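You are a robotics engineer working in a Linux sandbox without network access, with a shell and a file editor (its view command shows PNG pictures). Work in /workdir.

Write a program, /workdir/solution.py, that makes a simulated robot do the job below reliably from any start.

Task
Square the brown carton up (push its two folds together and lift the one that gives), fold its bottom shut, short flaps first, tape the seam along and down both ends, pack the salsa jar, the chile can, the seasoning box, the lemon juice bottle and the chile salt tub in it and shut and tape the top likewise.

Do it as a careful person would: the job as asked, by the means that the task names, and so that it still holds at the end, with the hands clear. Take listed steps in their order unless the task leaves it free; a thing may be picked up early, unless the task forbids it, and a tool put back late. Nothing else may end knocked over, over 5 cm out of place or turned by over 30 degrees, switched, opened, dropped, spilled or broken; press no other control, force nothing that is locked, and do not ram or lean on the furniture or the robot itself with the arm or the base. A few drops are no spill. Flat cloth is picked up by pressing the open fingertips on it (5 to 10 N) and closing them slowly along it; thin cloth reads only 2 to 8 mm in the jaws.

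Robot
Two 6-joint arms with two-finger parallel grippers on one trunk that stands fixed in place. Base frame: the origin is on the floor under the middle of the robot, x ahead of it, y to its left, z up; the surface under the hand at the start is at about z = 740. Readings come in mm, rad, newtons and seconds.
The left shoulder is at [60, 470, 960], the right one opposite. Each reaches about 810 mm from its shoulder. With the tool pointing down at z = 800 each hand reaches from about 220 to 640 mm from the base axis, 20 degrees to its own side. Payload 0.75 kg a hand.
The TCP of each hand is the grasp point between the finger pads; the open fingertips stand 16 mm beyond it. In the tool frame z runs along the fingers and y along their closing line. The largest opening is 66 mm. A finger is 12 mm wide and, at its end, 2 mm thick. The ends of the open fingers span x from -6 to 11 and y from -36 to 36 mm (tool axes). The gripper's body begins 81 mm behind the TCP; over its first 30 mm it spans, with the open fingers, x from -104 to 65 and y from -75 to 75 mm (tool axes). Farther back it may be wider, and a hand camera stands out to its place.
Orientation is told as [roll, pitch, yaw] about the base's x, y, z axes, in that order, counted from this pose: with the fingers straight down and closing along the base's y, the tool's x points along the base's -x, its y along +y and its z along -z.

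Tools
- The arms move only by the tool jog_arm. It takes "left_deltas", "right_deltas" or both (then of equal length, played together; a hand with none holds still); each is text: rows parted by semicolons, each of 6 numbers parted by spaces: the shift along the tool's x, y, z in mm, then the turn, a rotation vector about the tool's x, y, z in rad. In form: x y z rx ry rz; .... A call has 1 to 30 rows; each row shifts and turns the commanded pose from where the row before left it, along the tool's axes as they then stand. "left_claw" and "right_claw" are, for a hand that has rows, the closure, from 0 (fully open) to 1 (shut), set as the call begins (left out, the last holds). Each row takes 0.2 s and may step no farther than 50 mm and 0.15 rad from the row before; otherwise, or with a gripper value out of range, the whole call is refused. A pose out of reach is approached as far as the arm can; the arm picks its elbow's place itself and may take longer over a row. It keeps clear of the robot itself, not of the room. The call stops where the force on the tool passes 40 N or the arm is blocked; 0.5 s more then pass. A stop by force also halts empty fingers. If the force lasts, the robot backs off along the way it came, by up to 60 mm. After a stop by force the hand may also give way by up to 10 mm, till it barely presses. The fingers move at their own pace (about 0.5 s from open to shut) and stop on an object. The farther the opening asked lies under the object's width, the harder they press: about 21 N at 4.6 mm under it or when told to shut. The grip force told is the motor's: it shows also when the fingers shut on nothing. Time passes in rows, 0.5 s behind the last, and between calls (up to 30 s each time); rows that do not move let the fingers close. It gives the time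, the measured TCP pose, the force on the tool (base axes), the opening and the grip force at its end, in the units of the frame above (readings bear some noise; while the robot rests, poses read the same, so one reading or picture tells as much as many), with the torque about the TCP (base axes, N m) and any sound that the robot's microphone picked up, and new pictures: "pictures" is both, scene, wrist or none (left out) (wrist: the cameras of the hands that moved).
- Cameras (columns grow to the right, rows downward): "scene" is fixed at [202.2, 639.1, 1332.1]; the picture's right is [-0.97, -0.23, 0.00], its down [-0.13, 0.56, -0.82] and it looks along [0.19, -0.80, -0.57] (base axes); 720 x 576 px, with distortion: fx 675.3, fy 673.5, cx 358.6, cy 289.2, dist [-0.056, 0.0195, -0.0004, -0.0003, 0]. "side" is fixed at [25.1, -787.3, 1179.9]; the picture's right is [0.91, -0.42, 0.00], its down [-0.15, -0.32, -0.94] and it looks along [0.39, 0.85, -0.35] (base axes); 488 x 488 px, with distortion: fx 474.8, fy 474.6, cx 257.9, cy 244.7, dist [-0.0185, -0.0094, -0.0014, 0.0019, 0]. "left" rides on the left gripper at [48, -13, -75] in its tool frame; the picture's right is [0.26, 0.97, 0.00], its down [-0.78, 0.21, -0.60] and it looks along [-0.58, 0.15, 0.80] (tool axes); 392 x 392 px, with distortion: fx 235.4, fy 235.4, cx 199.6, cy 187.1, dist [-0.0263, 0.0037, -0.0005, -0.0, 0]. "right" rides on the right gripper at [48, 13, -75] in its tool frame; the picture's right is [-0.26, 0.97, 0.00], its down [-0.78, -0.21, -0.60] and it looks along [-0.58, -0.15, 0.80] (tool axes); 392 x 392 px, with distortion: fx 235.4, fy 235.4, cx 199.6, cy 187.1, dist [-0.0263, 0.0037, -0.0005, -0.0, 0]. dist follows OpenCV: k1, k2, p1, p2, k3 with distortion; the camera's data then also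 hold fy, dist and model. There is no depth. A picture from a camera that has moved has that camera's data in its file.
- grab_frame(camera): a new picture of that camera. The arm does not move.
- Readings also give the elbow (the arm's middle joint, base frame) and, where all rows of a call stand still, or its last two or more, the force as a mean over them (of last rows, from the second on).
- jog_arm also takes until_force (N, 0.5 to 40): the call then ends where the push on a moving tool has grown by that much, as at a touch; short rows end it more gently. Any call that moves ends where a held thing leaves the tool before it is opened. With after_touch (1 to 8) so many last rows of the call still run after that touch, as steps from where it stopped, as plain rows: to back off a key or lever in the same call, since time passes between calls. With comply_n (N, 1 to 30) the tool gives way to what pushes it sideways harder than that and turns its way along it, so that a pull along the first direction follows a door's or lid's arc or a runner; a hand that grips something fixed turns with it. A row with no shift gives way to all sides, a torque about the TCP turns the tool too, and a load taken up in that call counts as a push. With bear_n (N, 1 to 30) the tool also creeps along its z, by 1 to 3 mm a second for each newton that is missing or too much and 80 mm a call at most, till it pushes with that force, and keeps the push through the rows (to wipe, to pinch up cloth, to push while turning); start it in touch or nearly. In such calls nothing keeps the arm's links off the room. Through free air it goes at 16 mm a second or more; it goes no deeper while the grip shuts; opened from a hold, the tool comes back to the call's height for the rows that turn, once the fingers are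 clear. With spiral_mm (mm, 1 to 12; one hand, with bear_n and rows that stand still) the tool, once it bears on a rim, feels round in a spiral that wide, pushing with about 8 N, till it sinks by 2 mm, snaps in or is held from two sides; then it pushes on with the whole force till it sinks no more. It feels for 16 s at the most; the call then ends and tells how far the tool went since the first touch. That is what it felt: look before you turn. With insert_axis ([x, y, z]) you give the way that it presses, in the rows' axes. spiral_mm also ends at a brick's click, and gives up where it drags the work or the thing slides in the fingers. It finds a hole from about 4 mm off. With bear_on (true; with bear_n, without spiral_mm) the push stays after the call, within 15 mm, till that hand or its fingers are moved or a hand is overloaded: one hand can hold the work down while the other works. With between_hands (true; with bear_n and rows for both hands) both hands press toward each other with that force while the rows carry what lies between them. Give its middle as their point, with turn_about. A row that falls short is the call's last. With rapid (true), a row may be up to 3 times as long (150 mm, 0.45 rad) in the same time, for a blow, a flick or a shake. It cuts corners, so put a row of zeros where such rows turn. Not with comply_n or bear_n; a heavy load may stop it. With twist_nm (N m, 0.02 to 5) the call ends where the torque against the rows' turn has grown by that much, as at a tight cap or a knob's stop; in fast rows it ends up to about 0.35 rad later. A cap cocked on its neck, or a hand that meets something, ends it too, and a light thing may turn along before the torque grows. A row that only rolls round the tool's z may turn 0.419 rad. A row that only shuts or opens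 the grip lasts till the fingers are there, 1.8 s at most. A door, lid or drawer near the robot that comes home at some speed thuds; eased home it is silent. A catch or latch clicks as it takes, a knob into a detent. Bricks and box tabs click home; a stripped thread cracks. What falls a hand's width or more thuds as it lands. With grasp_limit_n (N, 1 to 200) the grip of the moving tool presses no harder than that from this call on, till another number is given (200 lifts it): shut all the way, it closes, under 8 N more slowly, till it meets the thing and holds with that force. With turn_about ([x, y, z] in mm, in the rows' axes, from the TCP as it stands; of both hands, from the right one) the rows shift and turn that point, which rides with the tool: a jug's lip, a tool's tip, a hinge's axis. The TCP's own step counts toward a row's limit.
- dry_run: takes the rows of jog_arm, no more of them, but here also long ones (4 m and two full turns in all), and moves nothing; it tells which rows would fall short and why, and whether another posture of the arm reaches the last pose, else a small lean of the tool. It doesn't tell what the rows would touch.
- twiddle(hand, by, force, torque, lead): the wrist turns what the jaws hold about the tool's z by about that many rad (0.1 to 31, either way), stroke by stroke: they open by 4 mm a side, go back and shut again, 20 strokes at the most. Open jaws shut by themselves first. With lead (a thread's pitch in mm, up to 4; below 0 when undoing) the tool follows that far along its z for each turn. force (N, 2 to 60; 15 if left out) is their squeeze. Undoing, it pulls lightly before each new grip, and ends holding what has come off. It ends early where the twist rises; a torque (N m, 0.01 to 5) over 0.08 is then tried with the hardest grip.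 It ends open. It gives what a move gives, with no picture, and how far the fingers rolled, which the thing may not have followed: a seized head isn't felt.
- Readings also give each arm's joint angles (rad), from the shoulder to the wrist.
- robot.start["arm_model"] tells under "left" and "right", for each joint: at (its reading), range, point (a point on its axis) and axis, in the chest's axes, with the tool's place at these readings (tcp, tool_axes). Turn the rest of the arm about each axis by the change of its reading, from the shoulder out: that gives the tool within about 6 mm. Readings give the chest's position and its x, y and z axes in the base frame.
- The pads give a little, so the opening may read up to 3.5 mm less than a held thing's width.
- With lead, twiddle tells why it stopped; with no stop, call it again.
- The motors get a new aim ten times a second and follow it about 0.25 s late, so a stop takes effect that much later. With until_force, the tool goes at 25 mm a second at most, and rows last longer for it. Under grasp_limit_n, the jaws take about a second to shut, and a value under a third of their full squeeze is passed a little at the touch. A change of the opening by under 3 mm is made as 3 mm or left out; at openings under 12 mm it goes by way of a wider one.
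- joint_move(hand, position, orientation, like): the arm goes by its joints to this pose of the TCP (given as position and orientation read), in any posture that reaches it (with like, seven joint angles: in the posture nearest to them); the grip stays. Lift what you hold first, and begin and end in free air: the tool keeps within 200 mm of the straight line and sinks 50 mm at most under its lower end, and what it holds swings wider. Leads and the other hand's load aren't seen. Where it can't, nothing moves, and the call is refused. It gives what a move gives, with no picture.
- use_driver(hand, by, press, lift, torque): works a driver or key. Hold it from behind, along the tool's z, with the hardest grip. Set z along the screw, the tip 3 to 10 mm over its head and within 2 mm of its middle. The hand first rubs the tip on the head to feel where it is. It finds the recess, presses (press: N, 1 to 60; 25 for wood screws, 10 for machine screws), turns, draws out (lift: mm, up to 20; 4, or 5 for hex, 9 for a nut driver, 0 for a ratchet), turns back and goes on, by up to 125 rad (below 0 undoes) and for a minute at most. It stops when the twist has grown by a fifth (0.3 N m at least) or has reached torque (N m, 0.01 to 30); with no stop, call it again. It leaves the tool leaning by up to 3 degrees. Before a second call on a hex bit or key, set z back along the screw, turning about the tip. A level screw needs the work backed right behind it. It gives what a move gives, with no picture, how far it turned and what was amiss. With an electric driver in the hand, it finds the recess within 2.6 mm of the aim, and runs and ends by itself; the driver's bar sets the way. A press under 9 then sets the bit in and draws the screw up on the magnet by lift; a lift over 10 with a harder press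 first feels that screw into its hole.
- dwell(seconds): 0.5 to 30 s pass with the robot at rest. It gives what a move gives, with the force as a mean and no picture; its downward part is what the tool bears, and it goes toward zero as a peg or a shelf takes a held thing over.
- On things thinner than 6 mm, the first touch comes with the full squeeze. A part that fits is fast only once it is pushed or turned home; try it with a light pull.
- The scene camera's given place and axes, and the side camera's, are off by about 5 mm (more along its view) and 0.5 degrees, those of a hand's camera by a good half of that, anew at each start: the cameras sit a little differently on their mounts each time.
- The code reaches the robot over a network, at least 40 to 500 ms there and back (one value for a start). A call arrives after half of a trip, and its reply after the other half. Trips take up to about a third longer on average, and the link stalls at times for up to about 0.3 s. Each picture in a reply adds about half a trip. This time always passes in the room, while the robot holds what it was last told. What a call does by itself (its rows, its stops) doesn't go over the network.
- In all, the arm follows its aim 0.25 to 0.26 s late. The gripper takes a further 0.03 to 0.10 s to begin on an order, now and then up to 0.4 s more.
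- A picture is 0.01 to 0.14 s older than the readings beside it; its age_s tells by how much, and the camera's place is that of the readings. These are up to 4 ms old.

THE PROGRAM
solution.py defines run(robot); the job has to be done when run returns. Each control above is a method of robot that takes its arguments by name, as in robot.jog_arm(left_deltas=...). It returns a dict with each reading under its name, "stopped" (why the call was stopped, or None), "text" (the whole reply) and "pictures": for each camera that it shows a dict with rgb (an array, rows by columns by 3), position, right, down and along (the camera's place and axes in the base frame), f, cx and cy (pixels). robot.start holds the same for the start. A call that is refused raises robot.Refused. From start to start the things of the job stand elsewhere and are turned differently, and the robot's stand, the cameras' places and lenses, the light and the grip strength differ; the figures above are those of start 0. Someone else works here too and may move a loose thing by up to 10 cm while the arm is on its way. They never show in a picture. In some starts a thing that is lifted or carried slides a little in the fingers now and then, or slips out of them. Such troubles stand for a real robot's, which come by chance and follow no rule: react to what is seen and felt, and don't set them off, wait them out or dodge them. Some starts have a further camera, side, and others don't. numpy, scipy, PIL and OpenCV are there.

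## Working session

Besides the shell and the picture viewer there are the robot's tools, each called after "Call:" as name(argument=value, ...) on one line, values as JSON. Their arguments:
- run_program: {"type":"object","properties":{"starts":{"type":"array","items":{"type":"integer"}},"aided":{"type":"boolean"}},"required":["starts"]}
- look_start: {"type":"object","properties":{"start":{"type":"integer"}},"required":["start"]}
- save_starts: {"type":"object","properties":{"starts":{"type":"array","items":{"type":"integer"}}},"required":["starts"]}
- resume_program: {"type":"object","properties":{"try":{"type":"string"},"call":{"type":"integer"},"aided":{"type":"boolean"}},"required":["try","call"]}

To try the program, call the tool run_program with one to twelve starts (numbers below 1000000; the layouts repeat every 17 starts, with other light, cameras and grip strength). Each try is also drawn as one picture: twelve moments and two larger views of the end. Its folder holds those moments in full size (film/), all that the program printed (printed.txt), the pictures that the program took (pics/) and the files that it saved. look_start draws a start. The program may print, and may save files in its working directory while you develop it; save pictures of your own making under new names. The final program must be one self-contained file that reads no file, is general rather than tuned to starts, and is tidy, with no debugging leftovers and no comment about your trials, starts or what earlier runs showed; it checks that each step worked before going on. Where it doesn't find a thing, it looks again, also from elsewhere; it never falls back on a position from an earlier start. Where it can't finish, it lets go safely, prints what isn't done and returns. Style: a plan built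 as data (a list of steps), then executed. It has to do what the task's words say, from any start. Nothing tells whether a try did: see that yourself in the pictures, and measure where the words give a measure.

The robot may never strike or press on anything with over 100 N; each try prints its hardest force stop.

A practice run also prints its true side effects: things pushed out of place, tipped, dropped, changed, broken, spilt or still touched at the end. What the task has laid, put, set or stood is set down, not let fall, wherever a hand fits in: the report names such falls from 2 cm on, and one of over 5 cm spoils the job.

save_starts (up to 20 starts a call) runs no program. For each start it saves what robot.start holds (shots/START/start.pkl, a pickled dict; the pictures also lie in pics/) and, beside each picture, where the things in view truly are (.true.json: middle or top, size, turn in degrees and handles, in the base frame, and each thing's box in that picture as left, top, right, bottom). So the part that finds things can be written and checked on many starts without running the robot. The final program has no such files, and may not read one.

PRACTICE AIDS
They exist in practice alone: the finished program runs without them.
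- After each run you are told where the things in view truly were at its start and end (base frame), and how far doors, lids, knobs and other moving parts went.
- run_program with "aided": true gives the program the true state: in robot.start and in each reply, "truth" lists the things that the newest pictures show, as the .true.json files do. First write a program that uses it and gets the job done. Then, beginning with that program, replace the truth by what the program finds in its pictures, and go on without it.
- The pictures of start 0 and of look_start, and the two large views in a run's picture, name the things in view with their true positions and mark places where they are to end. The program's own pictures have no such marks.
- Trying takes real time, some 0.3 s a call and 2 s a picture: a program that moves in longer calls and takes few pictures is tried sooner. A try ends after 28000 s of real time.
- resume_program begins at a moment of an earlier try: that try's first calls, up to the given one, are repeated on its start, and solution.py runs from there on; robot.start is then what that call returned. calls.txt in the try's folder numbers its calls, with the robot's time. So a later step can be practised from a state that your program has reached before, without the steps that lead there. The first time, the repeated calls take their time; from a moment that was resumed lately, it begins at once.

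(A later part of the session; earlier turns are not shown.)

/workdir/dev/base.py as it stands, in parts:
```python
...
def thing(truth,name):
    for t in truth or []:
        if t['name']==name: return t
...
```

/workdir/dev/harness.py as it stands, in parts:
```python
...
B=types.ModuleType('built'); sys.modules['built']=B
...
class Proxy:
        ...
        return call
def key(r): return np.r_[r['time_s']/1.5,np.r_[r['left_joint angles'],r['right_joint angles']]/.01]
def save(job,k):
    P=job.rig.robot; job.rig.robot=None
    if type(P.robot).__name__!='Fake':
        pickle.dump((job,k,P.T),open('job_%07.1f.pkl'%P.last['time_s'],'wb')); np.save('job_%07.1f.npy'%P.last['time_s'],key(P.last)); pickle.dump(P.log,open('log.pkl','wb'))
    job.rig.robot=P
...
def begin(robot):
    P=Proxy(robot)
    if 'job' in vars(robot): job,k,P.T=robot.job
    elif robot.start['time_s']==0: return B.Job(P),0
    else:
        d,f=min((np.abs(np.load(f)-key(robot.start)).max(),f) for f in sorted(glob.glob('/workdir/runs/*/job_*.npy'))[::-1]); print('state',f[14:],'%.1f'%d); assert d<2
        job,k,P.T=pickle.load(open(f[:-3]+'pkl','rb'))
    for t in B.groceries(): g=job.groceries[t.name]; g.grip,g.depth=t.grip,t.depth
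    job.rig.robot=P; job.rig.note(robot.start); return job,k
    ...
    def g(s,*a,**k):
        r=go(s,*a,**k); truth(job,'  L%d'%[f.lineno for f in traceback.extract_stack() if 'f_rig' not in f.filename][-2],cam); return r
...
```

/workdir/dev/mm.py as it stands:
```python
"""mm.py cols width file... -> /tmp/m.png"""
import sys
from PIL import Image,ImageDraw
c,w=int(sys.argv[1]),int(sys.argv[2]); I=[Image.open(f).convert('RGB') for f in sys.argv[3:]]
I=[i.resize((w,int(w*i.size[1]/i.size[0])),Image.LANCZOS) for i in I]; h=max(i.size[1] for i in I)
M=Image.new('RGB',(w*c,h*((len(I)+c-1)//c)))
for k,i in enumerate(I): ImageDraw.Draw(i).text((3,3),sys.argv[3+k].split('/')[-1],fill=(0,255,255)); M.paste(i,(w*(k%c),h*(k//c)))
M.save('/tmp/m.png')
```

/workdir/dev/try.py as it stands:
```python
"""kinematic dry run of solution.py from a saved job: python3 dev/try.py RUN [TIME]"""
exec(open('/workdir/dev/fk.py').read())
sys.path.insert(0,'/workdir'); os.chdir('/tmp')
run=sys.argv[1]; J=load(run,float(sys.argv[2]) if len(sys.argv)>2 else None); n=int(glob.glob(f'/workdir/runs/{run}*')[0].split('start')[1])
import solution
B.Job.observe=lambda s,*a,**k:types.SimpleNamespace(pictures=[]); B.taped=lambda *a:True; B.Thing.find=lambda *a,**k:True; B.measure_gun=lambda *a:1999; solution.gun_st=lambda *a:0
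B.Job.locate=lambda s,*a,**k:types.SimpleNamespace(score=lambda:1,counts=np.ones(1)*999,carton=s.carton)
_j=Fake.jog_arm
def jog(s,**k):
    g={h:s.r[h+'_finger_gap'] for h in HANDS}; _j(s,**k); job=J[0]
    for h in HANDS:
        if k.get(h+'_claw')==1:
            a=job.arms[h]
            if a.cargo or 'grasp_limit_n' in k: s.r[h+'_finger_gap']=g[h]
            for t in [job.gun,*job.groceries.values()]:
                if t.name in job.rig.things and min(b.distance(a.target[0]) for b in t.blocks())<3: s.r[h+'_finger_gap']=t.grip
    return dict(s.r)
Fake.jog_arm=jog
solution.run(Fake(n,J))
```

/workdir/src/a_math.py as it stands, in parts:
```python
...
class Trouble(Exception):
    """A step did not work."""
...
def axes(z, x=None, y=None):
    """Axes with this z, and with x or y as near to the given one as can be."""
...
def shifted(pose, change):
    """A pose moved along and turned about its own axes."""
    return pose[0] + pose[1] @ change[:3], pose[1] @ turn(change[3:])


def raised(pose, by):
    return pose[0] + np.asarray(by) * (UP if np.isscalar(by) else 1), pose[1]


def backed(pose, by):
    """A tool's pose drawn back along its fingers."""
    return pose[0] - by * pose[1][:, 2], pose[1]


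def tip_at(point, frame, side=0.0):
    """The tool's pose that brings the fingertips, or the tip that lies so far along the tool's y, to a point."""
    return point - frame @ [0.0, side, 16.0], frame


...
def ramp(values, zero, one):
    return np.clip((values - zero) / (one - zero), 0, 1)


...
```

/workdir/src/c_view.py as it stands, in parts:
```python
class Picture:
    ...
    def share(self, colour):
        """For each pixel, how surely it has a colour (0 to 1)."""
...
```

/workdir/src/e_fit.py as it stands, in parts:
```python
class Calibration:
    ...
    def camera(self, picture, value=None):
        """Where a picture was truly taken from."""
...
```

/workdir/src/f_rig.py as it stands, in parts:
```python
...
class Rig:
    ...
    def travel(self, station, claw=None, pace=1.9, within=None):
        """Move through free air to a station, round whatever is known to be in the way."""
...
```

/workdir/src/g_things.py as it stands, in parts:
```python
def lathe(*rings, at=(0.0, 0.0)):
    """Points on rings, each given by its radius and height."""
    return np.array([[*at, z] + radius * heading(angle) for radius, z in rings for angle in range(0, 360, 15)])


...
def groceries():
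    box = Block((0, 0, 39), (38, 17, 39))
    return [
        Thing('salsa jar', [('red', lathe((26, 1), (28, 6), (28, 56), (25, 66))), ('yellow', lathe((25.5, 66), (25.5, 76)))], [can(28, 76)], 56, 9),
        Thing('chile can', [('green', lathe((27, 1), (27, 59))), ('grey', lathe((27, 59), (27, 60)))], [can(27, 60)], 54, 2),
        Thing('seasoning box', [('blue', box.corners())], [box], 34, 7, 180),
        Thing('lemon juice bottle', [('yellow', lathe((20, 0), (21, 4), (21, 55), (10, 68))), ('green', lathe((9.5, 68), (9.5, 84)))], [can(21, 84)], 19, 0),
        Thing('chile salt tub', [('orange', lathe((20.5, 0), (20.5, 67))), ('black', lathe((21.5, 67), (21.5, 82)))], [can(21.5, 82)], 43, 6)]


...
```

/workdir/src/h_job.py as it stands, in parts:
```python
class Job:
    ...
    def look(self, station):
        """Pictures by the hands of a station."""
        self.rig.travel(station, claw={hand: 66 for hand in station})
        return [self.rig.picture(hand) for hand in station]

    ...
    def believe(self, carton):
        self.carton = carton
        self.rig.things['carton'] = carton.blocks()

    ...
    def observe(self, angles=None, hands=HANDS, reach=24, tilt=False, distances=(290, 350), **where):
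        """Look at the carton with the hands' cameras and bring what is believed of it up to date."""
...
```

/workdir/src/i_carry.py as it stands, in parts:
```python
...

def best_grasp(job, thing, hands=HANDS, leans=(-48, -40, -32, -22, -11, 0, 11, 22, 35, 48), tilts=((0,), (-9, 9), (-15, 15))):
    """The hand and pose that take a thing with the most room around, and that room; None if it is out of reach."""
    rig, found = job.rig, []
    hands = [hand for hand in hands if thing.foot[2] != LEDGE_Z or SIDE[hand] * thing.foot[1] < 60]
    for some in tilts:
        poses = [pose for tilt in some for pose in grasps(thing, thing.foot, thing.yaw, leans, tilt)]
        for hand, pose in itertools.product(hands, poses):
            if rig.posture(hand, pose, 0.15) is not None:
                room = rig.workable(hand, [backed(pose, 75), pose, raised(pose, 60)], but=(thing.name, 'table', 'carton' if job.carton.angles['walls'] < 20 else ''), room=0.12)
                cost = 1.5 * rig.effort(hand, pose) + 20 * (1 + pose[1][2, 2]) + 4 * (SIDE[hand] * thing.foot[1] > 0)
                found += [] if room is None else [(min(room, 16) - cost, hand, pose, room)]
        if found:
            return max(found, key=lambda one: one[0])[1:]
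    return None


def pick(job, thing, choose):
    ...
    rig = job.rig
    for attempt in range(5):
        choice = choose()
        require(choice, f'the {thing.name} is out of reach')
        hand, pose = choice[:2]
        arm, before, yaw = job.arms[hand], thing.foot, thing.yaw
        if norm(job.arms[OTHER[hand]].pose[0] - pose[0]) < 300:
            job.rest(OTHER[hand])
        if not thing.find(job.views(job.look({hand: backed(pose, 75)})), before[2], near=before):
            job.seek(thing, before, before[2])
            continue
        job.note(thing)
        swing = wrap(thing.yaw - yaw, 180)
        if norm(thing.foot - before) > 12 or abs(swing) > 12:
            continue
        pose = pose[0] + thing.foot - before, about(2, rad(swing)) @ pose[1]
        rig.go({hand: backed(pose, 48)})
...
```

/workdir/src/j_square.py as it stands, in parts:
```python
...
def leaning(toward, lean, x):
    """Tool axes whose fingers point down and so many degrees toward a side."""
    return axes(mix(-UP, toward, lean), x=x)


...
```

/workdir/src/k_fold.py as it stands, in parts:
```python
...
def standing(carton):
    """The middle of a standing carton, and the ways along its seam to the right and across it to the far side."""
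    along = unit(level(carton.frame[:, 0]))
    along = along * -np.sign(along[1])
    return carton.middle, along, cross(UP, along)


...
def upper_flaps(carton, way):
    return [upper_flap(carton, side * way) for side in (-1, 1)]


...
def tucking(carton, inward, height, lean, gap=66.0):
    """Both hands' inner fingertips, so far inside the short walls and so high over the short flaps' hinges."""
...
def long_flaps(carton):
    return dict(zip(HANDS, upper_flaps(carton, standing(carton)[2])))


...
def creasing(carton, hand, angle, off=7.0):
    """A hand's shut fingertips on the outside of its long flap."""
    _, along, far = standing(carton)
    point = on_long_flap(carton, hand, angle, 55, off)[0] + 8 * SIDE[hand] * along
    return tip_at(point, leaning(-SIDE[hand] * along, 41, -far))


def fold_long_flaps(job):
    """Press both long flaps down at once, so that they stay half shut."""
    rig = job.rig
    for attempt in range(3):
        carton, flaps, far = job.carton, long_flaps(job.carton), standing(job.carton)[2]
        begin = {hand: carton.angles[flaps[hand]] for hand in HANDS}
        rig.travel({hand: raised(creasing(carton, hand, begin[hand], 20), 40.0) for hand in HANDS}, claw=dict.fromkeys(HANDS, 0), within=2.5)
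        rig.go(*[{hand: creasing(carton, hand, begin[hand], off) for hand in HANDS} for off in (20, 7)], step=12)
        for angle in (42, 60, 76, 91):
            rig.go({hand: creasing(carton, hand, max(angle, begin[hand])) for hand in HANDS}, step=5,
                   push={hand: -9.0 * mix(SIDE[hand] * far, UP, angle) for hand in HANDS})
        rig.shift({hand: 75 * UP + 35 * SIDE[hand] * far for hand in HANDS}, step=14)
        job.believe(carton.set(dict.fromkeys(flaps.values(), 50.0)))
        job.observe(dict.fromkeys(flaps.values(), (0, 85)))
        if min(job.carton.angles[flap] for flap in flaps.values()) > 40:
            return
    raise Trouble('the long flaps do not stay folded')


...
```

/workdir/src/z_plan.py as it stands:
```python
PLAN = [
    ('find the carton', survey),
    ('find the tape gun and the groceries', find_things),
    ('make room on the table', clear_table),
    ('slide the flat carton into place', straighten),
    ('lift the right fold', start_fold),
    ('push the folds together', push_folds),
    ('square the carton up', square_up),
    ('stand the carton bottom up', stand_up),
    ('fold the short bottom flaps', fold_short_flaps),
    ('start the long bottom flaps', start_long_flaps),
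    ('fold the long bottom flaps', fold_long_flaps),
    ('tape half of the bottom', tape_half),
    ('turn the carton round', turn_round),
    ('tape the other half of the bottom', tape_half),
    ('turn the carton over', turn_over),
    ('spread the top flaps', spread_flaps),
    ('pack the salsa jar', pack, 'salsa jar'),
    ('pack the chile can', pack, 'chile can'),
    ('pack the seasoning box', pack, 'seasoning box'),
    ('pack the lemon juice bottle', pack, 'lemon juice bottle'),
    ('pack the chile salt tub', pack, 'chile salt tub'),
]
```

Call:
resume_program(try="096_start7", call=334, aided=true)

```text
start 7: the program ran to its end; ended at 830 s after 157 calls; force stops 0; side effects: none; picture: runs/099_start7/film.png
truly, at the start (base frame, mm): brown carton middle [315.0, 75.0, 742.0], turned -90.0 degrees; salsa jar middle [417.0, 287.0, 778.0], turned 28.0 degrees; brown carton inside top [268.0, 75.0, 813.0], turned -90.0 degrees; chile can middle [499.0, 32.0, 770.0], turned 83.0 degrees; seasoning box middle [526.0, 219.0, 779.0], turned 67.0 degrees; lemon juice bottle middle [474.0, -83.0, 782.0], turned -48.0 degrees; chile salt tub middle [490.0, -160.0, 781.0], turned -90.0 degrees; brown carton back wall middle [315.0, -65.0, 751.0], turned to 178.0 degrees (shut 90.0, open 0.0); brown carton back top flap middle [404.0, -65.0, 751.0], turned to 0.0 degrees (shut 90.0, open 0.0); brown carton back bottom flap middle [226.0, -65.0, 751.0], turned to 0.0 degrees (shut 90.0, open 0.0); red tape gun middle [356.0, -283.0, 769.0], turned 5.0 degrees; brown carton front top flap middle [404.0, 75.0, 742.0], turned to 0.0 degrees (shut 90.0, open 0.0); brown carton left wall middle [315.0, 110.0, 748.0], turned to 2.0 degrees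 (shut 90.0, open 0.0); brown carton left top flap middle [400.0, 110.0, 748.0], turned to 0.0 degrees (shut 90.0, open 0.0); brown carton front bottom flap middle [226.0, 75.0, 742.0], turned to 0.0 degrees (shut 90.0, open 0.0); brown carton left bottom flap middle [230.0, 110.0, 748.0], turned to 0.0 degrees (shut 90.0, open 0.0)
truly, at the end (base frame, mm): brown carton middle [242.0, 2.0, 795.0], turned 87.0 degrees; salsa jar middle [353.0, 48.0, 785.0], turned 23.0 degrees; chile can middle [346.0, -45.0, 777.0], turned -81.0 degrees; seasoning box middle [312.0, 3.0, 783.0], turned -5.0 degrees; lemon juice bottle middle [272.0, -60.0, 789.0], turned -2.0 degrees; chile salt tub middle [277.0, 56.0, 788.0], turned -14.0 degrees; brown carton front top flap middle [243.0, 2.0, 884.0], turned to 1.4 degrees (shut 90.0, open 0.0); brown carton back top flap middle [386.0, 0.0, 884.0], turned to -0.2 degrees (shut 90.0, open 0.0); brown carton right top flap middle [320.0, 135.0, 867.0], turned to -49.3 degrees (shut 90.0, open 0.0); brown carton left top flap middle [307.0, -131.0, 868.0], turned to -47.0 degrees (shut 90.0, open 0.0); brown carton back wall middle [386.0, 0.0, 795.0], turned to 92.7 degrees (shut 90.0, open 0.0); brown carton right wall middle [320.0, 108.0, 795.0], turned to 87.3 degrees (shut 90.0, open 0.0); brown carton left wall middle [308.0, -105.0, 795.0], turned to 87.3 degrees (shut 90.0, open 0.0); brown carton front bottom flap middle [277.0, 0.0, 742.0], turned to 90.3 degrees (shut 90.0, open 0.0); brown carton right bottom flap middle [319.0, 72.0, 746.0], turned to 90.0 degrees (shut 90.0, open 0.0); brown carton back bottom flap middle [350.0, 2.0, 742.0], turned to 90.3 degrees (shut 90.0, open 0.0)
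truly, parts that move: brown carton back wall turns from 90 (shut) to 0 (open) degrees: 178 at the start, 92.7 to 178 on the way, 92.7 at the end; brown carton back top flap turns from 90 (shut) to 0 (open) degrees: 0 at the start, -0.2 to 0 on the way, -0.2 at the end; brown carton back bottom flap turns from 90 (shut) to 0 (open) degrees: 0 at the start, 0 to 90.3 on the way, 90.3 at the end; brown carton front top flap turns from 90 (shut) to 0 (open) degrees: 0 at the start, 0 to 1.4 on the way, 1.4 at the end; brown carton left wall turns from 90 (shut) to 0 (open) degrees: 2 at the start, 2 to 87.3 on the way, 87.3 at the end; brown carton left top flap turns from 90 (shut) to 0 (open) degrees: 0 at the start, -47.1 to 0.4 on the way, -47 at the end; brown carton front bottom flap turns from 90 (shut) to 0 (open) degrees: 0 at the start, 0 to 90.4 on the way, 90.3 at the end; brown carton left bottom flap turns from 90 (shut) to 0 (open) degrees: 0 at the start, 0 to 91.3 on the way, 90 at the end
y87 t90 a=87 LT=-47 jar 353,48,785 can 346,-45,777 box 312,3,783 bottle 273,-58,804 |r tip 260,-60,832 d-3,-1,-0 F1,1,3 g20
  L85 t=784 C 242,2,795 y87 t90 a=87 LT=-47 jar 353,48,785 can 346,-45,777 box 312,3,783 bottle 271,-59,790 |r tip 259,-62,817 d-1,1,1 F-5,-7,5 g20
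  L86 t=786 C 242,2,795 y87 t90 a=87 LT=-47 jar 353,48,785 can 346,-45,777 box 312,3,783 bottle 272,-60,789 |r tip 259,-61,815 d-1,0,2 F1,1,3 g26
  L89 t=788 C 242,2,795 y87 t90 a=87 LT=-47 RT=-49 jar 353,48,785 can 346,-45,777 box 312,3,783 bottle 272,-60,789 |r tip 261,-62,911 d-0,1,7 F0,2,-6 g26
found True 0.7732694245579713 [-1.  1.  0.]
== 19 pack the lemon juice bottle (44s, cpu 1) t=790.4 t=790 C 242,2,795 y87 t90 a=87 LT=-47 RT=-49 jar 353,48,785 can 346,-45,777 box 312,3,783 bottle 272,-60,789
   belief C 234,-3,797 y87 up [ 0.  1. -0.] a=89 BB=90 FB=90 FT=3 LB=91 LT=-45 RB=92 RT=-48
  L43 t=797 C 242,2,795 y87 t90 a=87 LT=-47 RT=-49 jar 353,48,785 can 346,-45,777 box 312,3,783 bottle 272,-60,789 |r tip 471,-181,844 d4,1,0 F-8,-5,3 g66
  L45 t=800 C 242,2,795 y87 t90 a=87 LT=-47 RT=-49 jar 353,48,785 can 346,-45,777 box 312,3,783 bottle 272,-60,789 |r tip 483,-159,799 d-0,0,3 F-10,-5,4 g66
  L77 t=804 C 242,2,795 y87 t90 a=87 LT=-47 RT=-49 jar 353,48,785 can 346,-45,777 box 312,3,783 bottle 272,-60,789 |r tip 482,-161,826 d1,2,5 F2,2,-10 g42
room -0.18362102914795742 80
  L85 t=816 C 242,2,795 y87 t90 a=87 LT=-47 RT=-49 jar 353,48,785 can 346,-45,777 box 312,3,783 bottle 272,-60,789 tub 281,57,884 |r tip 268,58,903 d1,1,5 F-10,-16,-3 g42
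  L84 t=819 C 242,2,795 y87 t90 a=87 RT=-49 jar 353,48,785 can 346,-45,777 box 312,3,783 bottle 272,-60,789 tub 277,58,805 |r tip 264,58,824 d1,1,-2 F2,1,3 g42
  L85 t=821 C 242,2,795 y87 t90 a=87 RT=-49 jar 353,48,785 can 346,-45,777 box 312,3,783 bottle 272,-60,789 tub 277,57,788 |r tip 265,58,806 d1,2,1 F1,-3,4 g42
  L86 t=823 C 242,2,795 y87 t90 a=87 RT=-49 jar 353,48,785 can 346,-45,777 box 312,3,783 bottle 272,-60,789 tub 277,56,788 |r tip 265,58,806 d-0,1,1 F-1,-2,3 g51
  L89 t=826 C 242,2,795 y87 t90 a=87 LT=-47 RT=-49 jar 353,48,785 can 346,-45,777 box 312,3,783 bottle 272,-60,789 tub 277,56,788 |r tip 270,61,907 d-0,-2,-0 F-0,0,-5 g51
found True 0.5641819215446698 [0. 3. 0.]
== 20 pack the chile salt tub (38s, cpu 1) t=828.5 t=828 C 242,2,795 y87 t90 a=87 LT=-47 RT=-49 jar 353,48,785 can 346,-45,777 box 312,3,783 bottle 272,-60,789 tub 277,56,788
   belief C 234,-3,797 y87 up [ 0.  1. -0.] a=89 BB=90 FB=90 FT=3 LB=91 LT=-45 RB=92 RT=-48
```

```bash
cd /workdir && grep -v belief runs/099_start7/printed.txt | sed 's/ y87 t90 a=87//' | head -48 | cut -c1-170; tail -8 runs/099_start7/calls.txt
```

```text
state 096_start7/job_00612.6.npy 0.0
  L14 t=624 C 242,2,795 LT=-47 RT=-49 |l tip 310,147,944 d3,1,1 F2,-2,-6 g0 |r tip 298,-153,946 d-0,-0,-0 F1,2,-7 g0
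== 15 spread the top flaps (13s, cpu 1) t=625.6 t=626 C 242,2,795 LT=-47 RT=-49
  L43 t=633 C 242,2,795 LT=-47 RT=-49 |l tip 110,312,929 d0,-2,-0 F1,1,5 g66
  L45 t=637 C 242,2,795 LT=-47 RT=-49 |l tip 102,289,888 d1,2,-2 F2,2,5 g66
  L77 t=641 C 242,2,795 LT=-47 RT=-49 |l tip 101,289,915 d2,1,1 F0,-2,-9 g55
room 6.445497610258501 0
  L85 t=652 C 242,2,795 LT=-47 RT=-49 jar 347,42,884 t3 |l tip 350,40,903 d0,2,-1 F-5,12,-2 g55
  L84 t=657 C 242,2,795 RT=-49 jar 353,47,802 t3 |l tip 356,46,821 d-2,-3,-5 F0,-2,1 g55
  L85 t=659 C 242,2,795 RT=-49 jar 353,48,786 |l tip 358,46,805 d-3,-3,-3 F-1,2,4 g55
  L86 t=661 C 242,2,795 RT=-49 jar 353,48,785 |l tip 359,46,805 d-4,-3,-4 F-0,-1,3 g64
  L89 t=663 C 242,2,795 LT=-47 RT=-49 jar 353,48,785 |l tip 351,44,905 d-1,-2,-3 F1,-2,-6 g64
found False -0.0025676417101290518 [0. 0. 0.]
== 16 pack the salsa jar (40s, cpu 1) t=666.0 t=666 C 242,2,795 LT=-47 RT=-49 jar 353,48,785
  L43 t=672 C 242,2,795 LT=-47 RT=-49 jar 353,48,785 |r tip 18,-203,919 d1,0,0 F-1,1,4 g66
  L45 t=674 C 242,2,795 LT=-47 RT=-49 jar 353,48,785 |r tip 20,-182,876 d-1,1,1 F-1,0,5 g66
  L77 t=679 C 242,2,795 LT=-47 RT=-49 jar 353,48,785 |r tip 20,-182,905 d-1,2,2 F-1,2,-10 g52
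room -0.03506784764363857 200
  L85 t=691 C 242,2,795 LT=-47 RT=-49 jar 353,48,785 can 344,-51,876 |r tip 343,-57,887 d-1,4,2 F-5,-11,-0 g52
  L84 t=695 C 242,2,795 LT=-47 jar 353,48,785 can 346,-43,796 |r tip 346,-49,807 d1,-3,-3 F1,2,3 g52
  L85 t=697 C 242,2,795 LT=-47 jar 353,48,785 can 346,-45,780 |r tip 345,-50,791 d1,-2,-2 F0,2,3 g52
  L86 t=699 C 242,2,795 LT=-47 jar 353,48,785 can 346,-45,777 |r tip 345,-51,790 d1,-1,-0 F-3,-5,2 g62
  L89 t=702 C 242,2,795 LT=-47 RT=-49 jar 353,48,785 can 346,-45,777 |r tip 342,-50,889 d1,-2,0 F1,2,-7 g62
found True 0.49757730723324356 [-3.  3.  0.]
== 17 pack the chile can (38s, cpu 1) t=704.1 t=704 C 242,2,795 LT=-47 RT=-49 jar 353,48,785 can 346,-45,777
  L43 t=712 C 242,2,795 LT=-47 RT=-49 jar 353,48,785 can 346,-45,777 |l tip 106,164,933 d2,-0,-0 F0,-1,5 g64
  L45 t=717 C 242,2,795 LT=-47 RT=-49 jar 353,48,785 can 346,-45,777 |l tip 110,142,890 d1,0,-0 F0,-2,4 g64
  L77 t=721 C 242,2,795 LT=-47 RT=-49 jar 353,48,785 can 346,-45,777 |l tip 110,144,920 d1,-2,-0 F0,-2,-8 g32
room 9.713708372705533 0
  L85 t=733 C 242,2,795 LT=-47 RT=-49 jar 353,48,785 can 346,-45,777 box 314,3,885 |l tip 260,2,903 d2,0,-1 F-9,16,-2 g32
  L84 t=738 C 242,2,795 jar 353,48,785 can 346,-45,777 box 312,3,803 |l tip 258,3,820 d1,-0,-4 F1,-2,2 g32
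  L85 t=740 C 242,2,795 jar 353,48,785 can 346,-45,777 box 312,3,786 |l tip 258,3,803 d1,-0,-1 F2,-2,3 g32
  L86 t=742 C 242,2,795 jar 353,48,785 can 346,-45,777 box 312,3,783 |l tip 258,4,803 d1,-1,-0 F-5,7,1 g42
  L89 t=744 C 242,2,795 LT=-47 RT=-49 jar 353,48,785 can 346,-45,777 box 312,3,783 |l tip 260,3,897 d1,0,6 F2,-4,-6 g42
found True 0.6427284761596282 [21. -9.  0.]
== 18 pack the seasoning box (42s, cpu 1) t=746.1 t=746 C 242,2,795 LT=-47 RT=-49 jar 353,48,785 can 346,-45,777 box 312,3,783
  L43 t=752 C 242,2,795 LT=-47 RT=-49 jar 353,48,785 can 346,-45,777 box 312,3,783 |r tip 99,-176,948 d-1,1,-2 F-0,1,4 g66
  L45 t=755 C 242,2,795 LT=-47 RT=-49 jar 353,48,785 can 346,-45,777 box 312,3,783 |r tip 104,-195,904 d2,0,-1 F-1,2,4 g66
  L77 t=759 C 242,2,795 LT=-47 RT=-49 jar 353,48,785 can 346,-45,777 box 312,3,783 |r tip 104,-194,930 d1,-1,3 F-0,1,-8 g20
room 10.305406666007631 50
  L85 t=777 C 242,2,795 LT=-47 RT=-49 jar 353,48,785 can 346,-45,777 box 312,3,783 bottle 273,-58,893 |r tip 260,-61,920 d1,-0,-3 F-7,-12,-1 g20
  L84 t=781 C 242,2,795 LT=-47 jar 353,48,785 can 346,-45,777 box 312,3,783 bottle 273,-58,804 |r tip 260,-60,832 d-3,-1,-0 F1,1,3 g20
  L85 t=784 C 242,2,795 LT=-47 jar 353,48,785 can 346,-45,777 box 312,3,783 bottle 271,-59,790 |r tip 259,-62,817 d-1,1,1 F-5,-7,5 g20
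  L86 t=786 C 242,2,795 LT=-47 jar 353,48,785 can 346,-45,777 box 312,3,783 bottle 272,-60,789 |r tip 259,-61,815 d-1,0,2 F1,1,3 g26
  L89 t=788 C 242,2,795 LT=-47 RT=-49 jar 353,48,785 can 346,-45,777 box 312,3,783 bottle 272,-60,789 |r tip 261,-62,911 d-0,1,7 F0,2,-6 g26
found True 0.7732694245579713 [-1.  1.  0.]
== 19 pack the lemon juice bottle (44s, cpu 1) t=790.4 t=790 C 242,2,795 LT=-47 RT=-49 jar 353,48,785 can 346,-45,777 box 312,3,783 bottle 272,-60,789
  L43 t=797 C 242,2,795 LT=-47 RT=-49 jar 353,48,785 can 346,-45,777 box 312,3,783 bottle 272,-60,789 |r tip 471,-181,844 d4,1,0 F-8,-5,3 g66
484 821.6 s grab_frame
485 823.3 s jog_arm
486 823.7 s grab_frame
487 825.8 s jog_arm
488 826.1 s grab_frame
489 828.5 s jog_arm
490 828.8 s grab_frame
491 829.4 s grab_frame
```

View /workdir/runs/099_start7/film.png

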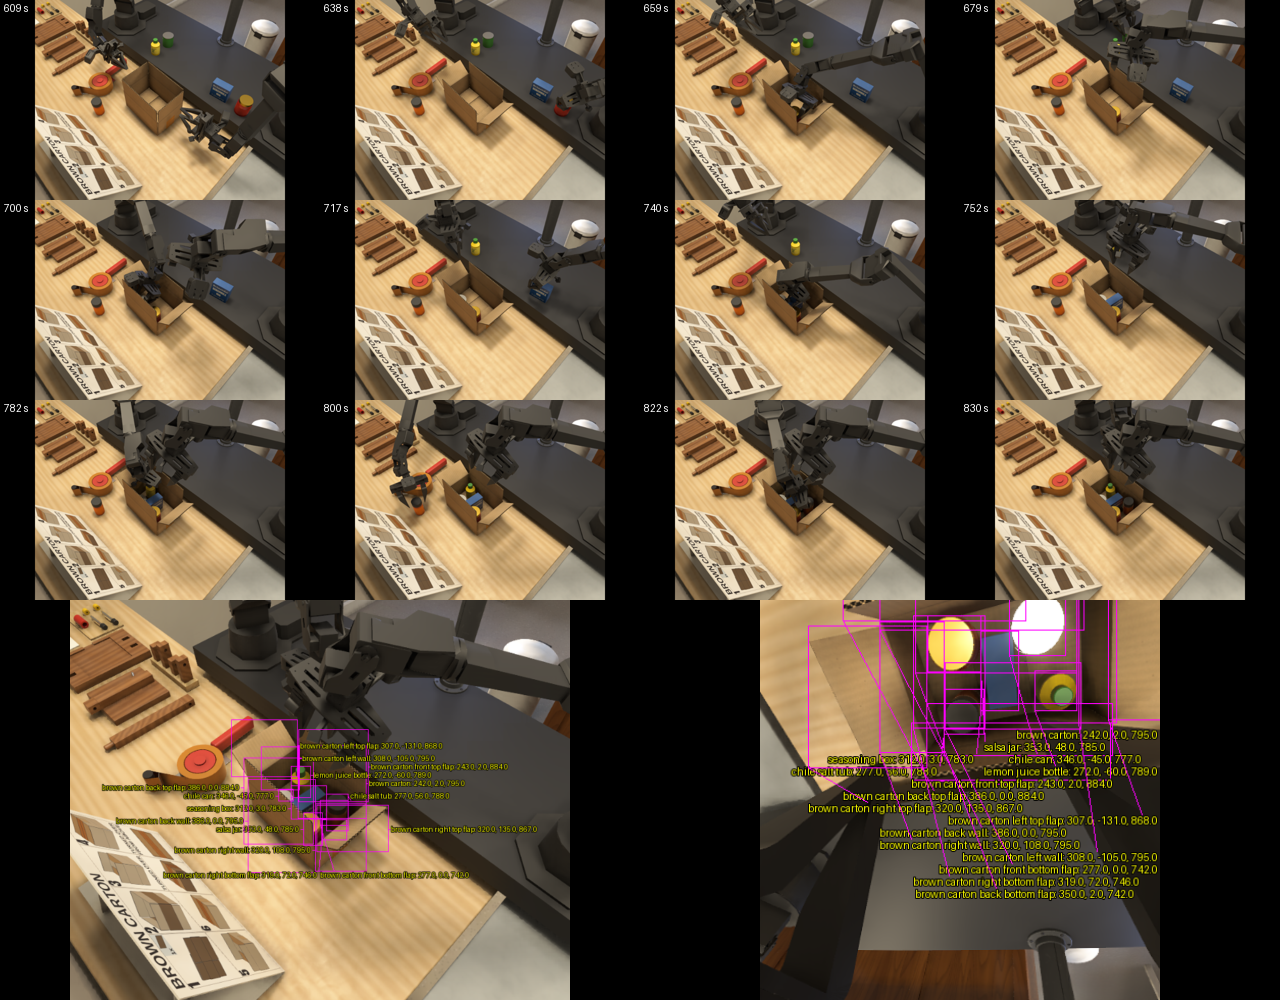

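```bash
cd /workdir && ls runs/099_start7/pics | grep -v json | grep -v scene | tr '\n' ' '; cat src/c_view.py
```

```text
397_left.png 398_right.png 401_left.png 414_right.png 428_left.png 431_right.png 442_left.png 456_right.png 459_left.png 461_left.png 474_right.png 488_left.png 491_right.png 504_left.png 518_right.png 521_right.png 533_left.png 546_right.png class Picture:
    """One picture with its camera's lens and its place as told."""

    def __init__(self, camera, data, joints, cast):
        self.camera, self.joints, self.cast = camera, joints, cast
        self.rgb = np.ascontiguousarray(data['rgb'])
        u, _, vt = np.linalg.svd(np.column_stack([data['right'], data['down'], data['along']]))
        self.told = (np.array(data['position'], float), u @ vt)
        self.focal = np.array([data['f'], data.get('fy', data['f'])], float)
        self.middle = np.array([data['cx'], data['cy']], float)
        self.lens = np.array(data.get('dist', np.zeros(5)), float)
        self.size = np.array(self.rgb.shape[1::-1])
        logs = np.log(cv2.GaussianBlur(self.rgb.astype(np.float32), (0, 0), 0.8) + 10)
        r, g, b = logs[..., 0], logs[..., 1], logs[..., 2]
        self.tones = np.dstack([(r + g + b) / 3, r - g, g - b])
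        self.blind = np.zeros(self.rgb.shape[:2], np.uint8)

    def project(self, points, pose):
        """Pixels of points, and their depths."""
        local = (points - pose[0]) @ pose[1]
        depth = local[..., 2]
        x, y = local[..., 0] / np.maximum(depth, 1), local[..., 1] / np.maximum(depth, 1)
        k1, k2, p1, p2, k3 = self.lens
        rr = np.minimum(x * x + y * y, 2.5)
        gain = 1 + rr * (k1 + rr * (k2 + rr * k3))
        bent = np.stack([x * gain + 2 * p1 * x * y + p2 * (rr + 2 * x * x),
                         y * gain + p1 * (rr + 2 * y * y) + 2 * p2 * x * y], -1)
        return bent * self.focal + self.middle, depth

    def rays(self, pixels, pose):
        matrix = np.array([[self.focal[0], 0, self.middle[0]], [0, self.focal[1], self.middle[1]], [0, 0, 1]])
        flat = cv2.undistortPoints(np.asarray(pixels, float).reshape(-1, 1, 2), matrix, self.lens).reshape(-1, 2)
        rays = np.c_[flat, np.ones(len(flat))] @ pose[1].T
        return rays / np.linalg.norm(rays, axis=1, keepdims=True)

    def sample(self, image, pixels):
        """Values of an image at pixels (rows by columns by 2)."""
        pixels = np.clip(pixels, -5, 2000).astype(np.float32)
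        return cv2.remap(image, pixels[..., 0], pixels[..., 1], cv2.INTER_LINEAR, borderMode=cv2.BORDER_REPLICATE)

    def shows(self, pixels, depth, border=3):
        """Which pixels lie in the picture and not behind the fingers."""
        inside = (depth > 60) & ((pixels >= border) & (pixels < self.size - border)).all(-1)
        at = np.clip(pixels, 0, self.size - 1).astype(int)
        return inside & (self.blind[at[..., 1], at[..., 0]] == 0)

    def hide(self, points, pose, margin):
        """Mark what a convex body with these corners covers."""
        pixels, depth = self.project(points, pose)
        pixels = pixels[depth > 8]
        if len(pixels) > 2:
            hull = cv2.convexHull(np.clip(pixels, -3000, 3000).astype(np.int32))
            cv2.fillConvexPoly(self.blind, hull, 1)
            cv2.polylines(self.blind, [hull], True, 1, 2 * margin)

    def edge_maps(self, reach):
        """For eight directions, how much an edge runs that way near each pixel."""
        across, down = (cv2.Sobel(self.tones, -1, *order) * np.float32([0.25, 0.6, 0.25]) for order in ((1, 0), (0, 1)))
        maps = []
        for angle in np.arange(8) * np.pi / 8:
            strength = ((down * np.cos(angle) - across * np.sin(angle)) ** 2).sum(-1).astype(np.float32)
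            maps.append(strength / (strength + 0.1 ** 2))
        disc = cv2.getStructuringElement(cv2.MORPH_ELLIPSE, (2 * reach + 1,) * 2)
        maps = [cv2.blur(cv2.dilate(np.maximum(maps[k] - maps[k - 4], 0), disc), (reach + 1,) * 2) for k in range(8)]
        return np.array(maps)

    def share(self, colour):
        """For each pixel, how surely it has a colour (0 to 1)."""
        red, yellow = self.tones[..., 1] - self.cast[0], self.tones[..., 2] - self.cast[1]
        shares = {'red': lambda: ramp(red - yellow, 0.1, 0.4) * ramp(red, 0.35, 0.6),
                  'orange': lambda: ramp(red, 0.32, 0.45) * ramp(yellow, 0.48, 0.72),
                  'yellow': lambda: ramp(yellow - red, 0.28, 0.52) * ramp(red, -0.15, 0.0),
                  'green': lambda: ramp(red, 0.05, -0.2) * ramp(yellow, 0.15, 0.35),
                  'blue': lambda: ramp(red + yellow, 0.1, -0.25),
                  'black': lambda: ramp(np.abs(red - 0.06) + np.abs(yellow - 0.1), 0.4, 0.22) * ramp(self.tones[..., 0], 4.9, 4.6),
                  'grey': lambda: 0.8 * ramp(np.abs(red - 0.05) + np.abs(yellow - 0.11), 0.27, 0.15),
                  'brown': lambda: ramp(red + yellow, 0.31, 0.43) * ramp(red + yellow, 1.15, 0.85)
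                  * ramp(np.abs(yellow - red - 0.14), 0.38, 0.18)}
        return shares[colour]()

    def evidence(self, colour):
        """For each pixel: 1 where it has a colour, -1 where it is wood or card, 0 where it tells nothing."""
        return ((self.share(colour) - self.share('brown')) * (self.blind == 0)).astype(np.float32)


def row_sums(image):
    return np.cumsum(np.pad(image, 1), axis=1, dtype=np.float32)


def sum_within(sums, pixels):
    """The sum of an image, given by its row sums, over the convex hull of some pixels."""
    hull = cv2.convexHull(np.clip(pixels, -400, 1200).astype(np.float32))[:, 0]
    sides = np.roll(hull, -1, axis=0) - hull
    points = (hull[:, None] + sides[:, None] * ((np.arange(12) + 0.5) / 12)[:, None] + [0.5, 1]).astype(np.float32)
    return float(cv2.remap(sums, points[..., 0], points[..., 1], cv2.INTER_LINEAR, borderMode=cv2.BORDER_REPLICATE).mean(1) @ sides[:, 1])
```

```bash
cd /workdir && P=runs/099_start7/pics; python3 dev/mm.py 4 320 $P/401_left.png $P/428_left.png $P/431_right.png $P/456_right.png $P/459_left.png $P/461_left.png $P/488_left.png $P/491_right.png $P/518_right.png $P/521_right.png $P/533_left.png $P/546_right.png
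```

```text
(no output)
```

View /tmp/m.png

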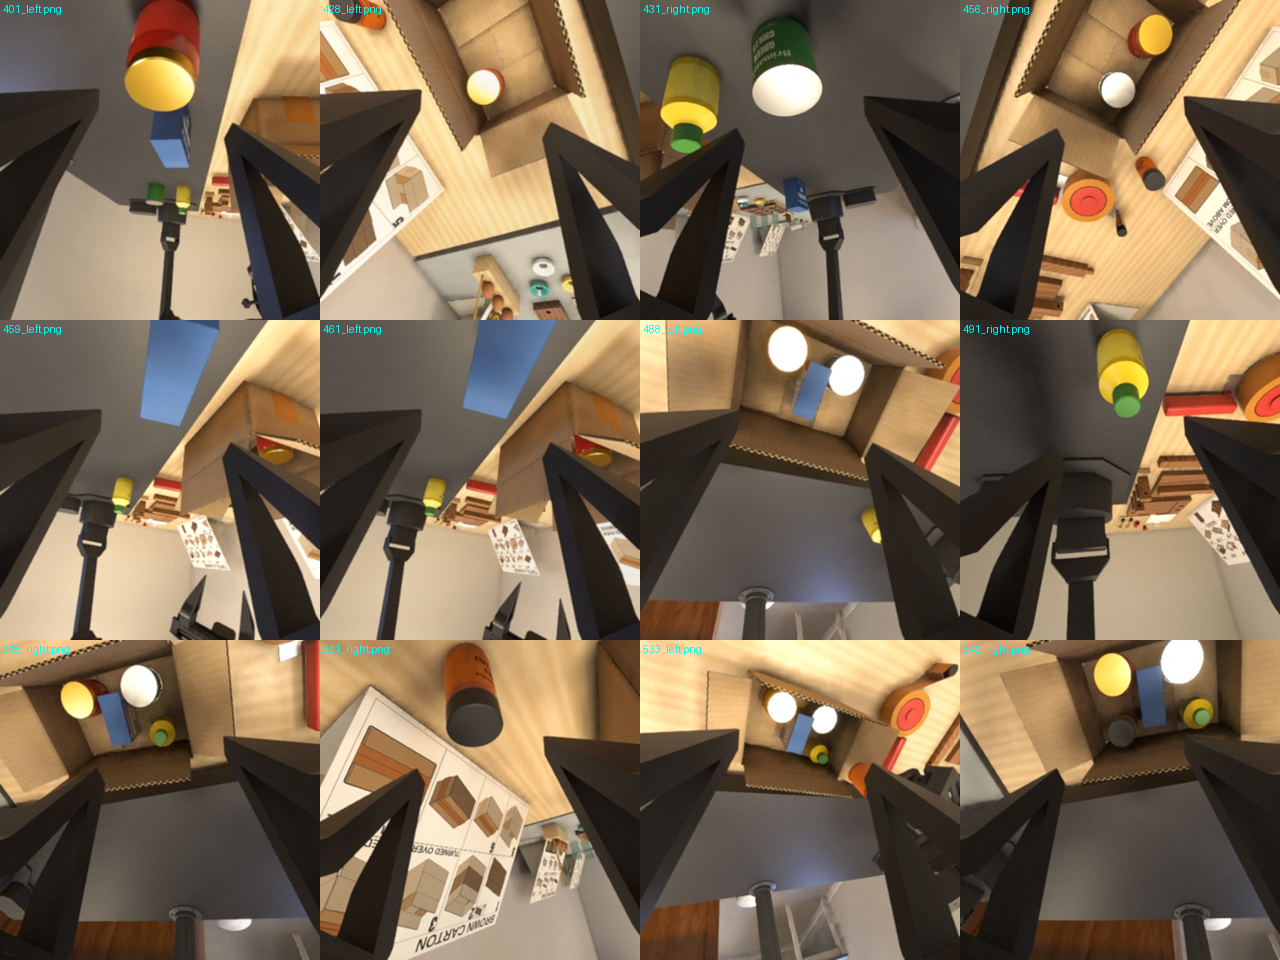

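```bash
cd /workdir && df -h /workdir | tail -1 && python3 - <<'E'
p='/workdir/src/c_view.py'; s=open(p).read()
s=s.replace("""                  'green': lambda""","""                  'gold': lambda: np.maximum(shares['yellow'](), ramp(self.tones[..., 0], 5.38, 5.48)),
                  'green': lambda""")
s=s.replace('''        """For each pixel: 1 where it has a colour, -1 where it is wood or card, 0 where it tells nothing."""
        return ((self.share(colour) - self.share('brown')) * (self.blind == 0)).astype(np.float32)
''','''        """For each pixel: 1 where it has a colour, below 0 where it is wood, card or ledge, 0 where it tells nothing."""
        against = np.maximum(self.share('brown'), 0 if colour in ('black', 'grey') else 0.35 * self.share('black'))
        return ((self.share(colour) - against) * (self.blind == 0)).astype(np.float32)
''')
open(p,'w').write(s)
p='/workdir/src/g_things.py'; s=open(p).read()
s=s.replace("('yellow', lathe((25.5, 66)","('gold', lathe((25.5, 66)")
open(p,'w').write(s)
p='/workdir/src/i_carry.py'; s=open(p).read()
s=s.replace("""job.look({hand: backed(pose, 75)})""","""job.look({hand: sighting(pose)})""")
s=s.replace("[backed(pose, 75), pose, raised(pose, 60)]","[sighting(pose), backed(pose, 48), pose, raised(pose, 60)]")
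s=s.replace("def best_grasp(",'''def sighting(pose):
    """The pose short of a grasp from which the hand's camera sees the whole thing."""
    return shifted(raised(pose, 25.0), np.array([25.0, 0, -70, 0, 0.22, 0]))


def best_grasp(''')
open(p,'w').write(s)
p='/workdir/src/k_fold.py'; s=open(p).read()
s=s.replace('''    """Press both long flaps down at once, so that they stay half shut."""''','''    """Press both long flaps down, so that they stay half shut; if the near one stands upright, the far one goes first."""''')
s=s.replace('''        for angle in (42, 60, 76, 91):
            rig.go({hand: creasing(carton, hand, max(angle, begin[hand])) for hand in HANDS}, step=5,
                   push={hand: -9.0 * mix(SIDE[hand] * far, UP, angle) for hand in HANDS})
''','''        lead = 0 if begin['left'] > 15 else 80
        for angle in (-10, 20, 42, 60, 76, 91)[0 if lead else 2:]:
            angles = {'left': max(angle, begin['left']), 'right': np.clip(angle + lead, begin['right'], 91)}
            rig.go({hand: creasing(carton, hand, angles[hand]) for hand in HANDS}, step=5,
                   push={hand: -9.0 * (angles[hand] > 15) * mix(SIDE[hand] * far, UP, angles[hand]) for hand in HANDS})
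''')
open(p,'w').write(s)
p='/workdir/src/z_plan.py'; s=open(p).read()
s=s.replace("""'chile salt tub'),
""","""'chile salt tub'),
    ('fold the short top flaps', fold_short_top_flaps),
    ('fold the far top flap over them', fork_far_flap),
    ('fold the long top flaps', fold_long_flaps),
    ('tape half of the top', tape_half),
    ('turn the carton round', turn_round),
    ('tape the other half of the top', tape_half),
""")
open(p,'w').write(s)
p='/workdir/dev/harness.py'; s=open(p).read()
s=s.replace("g.grip,g.depth=t.grip,t.depth","g.grip,g.depth,g.parts=t.grip,t.depth,t.parts")
s=s.replace("def key(r):","""SEEN=[]; _pic=B.Rig.picture
def _keep(s,camera): p=_pic(s,camera); p.time=s.robot.last['time_s']; p.truth=dict(s.robot.fresh); p.pose=s.calibration.camera(p); SEEN.append(p); return p
B.Rig.picture=_keep
def key(r):""")
s=s.replace("pickle.dump(P.log,open('log.pkl','wb'))","pickle.dump(P.log,open('log.pkl','wb')); pickle.dump(SEEN,open('seen_%07.1f.pkl'%P.last['time_s'],'wb')); SEEN.clear()")
open(p,'w').write(s)
E
cat > src/o_shut.py <<'E'
def fold_short_top_flaps(job):
    """Fold the spread short flaps in, down to the groceries; they spring half way back."""
    rig = job.rig
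    for attempt in range(3):
        carton = job.carton
        flaps = upper_flaps(carton, standing(carton)[1])
        way = [(-78, 28), (-45, 34), (-15, 53), (25, 50), (42, 33), (50, 8), (50, -3), (50, -3), (50, 8), (40, 100)]
        rig.travel(tucking(carton, -85, 75, 32, 0), claw=dict.fromkeys(HANDS, 0), within=4)
        rig.go(*[tucking(carton, *point, 32, 0) for point in way], step=11)
        job.believe(carton.set(dict.fromkeys(flaps, 50.0)))
        job.observe(dict.fromkeys(flaps, (-50, 90)))
        if min(job.carton.angles[flap] for flap in flaps) > 30:
            return
    raise Trouble('the short top flaps do not stay folded')


def forking(carton, inward, height, across, roll):
    """Both hands astride the far long flap: the inner fingertips so far inside the short walls, over their hinges and
    inside the far wall, the outer ones rolled up by so many degrees."""
    middle, along, far = standing(carton)
    station = {}
    for hand, side in SIDE.items():
        flat = leaning(-side * along, 55, UP)
        frame = axes(flat[:, 2], x=mix(flat[:, 0], -far, roll))
        point = middle + side * (105 - inward) * along + (49 + height) * UP + (70 - across) * far
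        station[hand] = tip_at(point, frame, -34 * np.sign(frame[:, 1] @ far))
    return station


def fork_far_flap(job):
    """Hold each short flap down with one finger while the other finger folds the far long flap over it."""
    rig = job.rig
    for attempt in range(3):
        carton, flaps = job.carton, long_flaps(job.carton)
        shorts = upper_flaps(carton, standing(carton)[1])
        rig.travel(forking(carton, 30, 85, 38, 30), claw=dict.fromkeys(HANDS, 66), within=2.5)
        rig.go(forking(carton, 36, 48, 38, 30), forking(carton, 50, 20, 38, 30), step=12)
        for across, roll in ((38, 30), (52, 48), (68, 50), (88, 38), (103, 20), (108, 6)):
            rig.go(forking(carton, 50, 2, across, roll), step=6, push=dict.fromkeys(HANDS, -4.0 * UP))
        rig.go(forking(carton, 40, 30, 100, 30), forking(carton, 20, 90, 85, 30), step=12)
        job.believe(carton.set({**dict.fromkeys(shorts, 86.0), flaps['right']: 48.0}))
        job.observe({**dict.fromkeys(shorts, (30, 92)), **dict.fromkeys(flaps.values(), (-12, 70))})
        if job.carton.angles[flaps['right']] > 25:
            return
    raise Trouble('the far top flap could not be folded over the short ones')
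E
timeout 300 python3 dev/try.py 099 828.5 | grep -v "belief" | cut -c1-250
```

```text
/dev/vda        252G  3.7G   78G   5% /
FAILED 21 fold the short top flaps
o_shut.py", line 8, in fold_short_top_flaps / rig.travel(tucking(carton, -85, 75, 32, 0), claw=dict.fromkeys(HANDS, 0), within=4) / f_rig.py", line 269, in travel / self.travel({'right': rest_pose('right')}, None, pace) / f_rig.py", line 264, in trav
 t=0 
```

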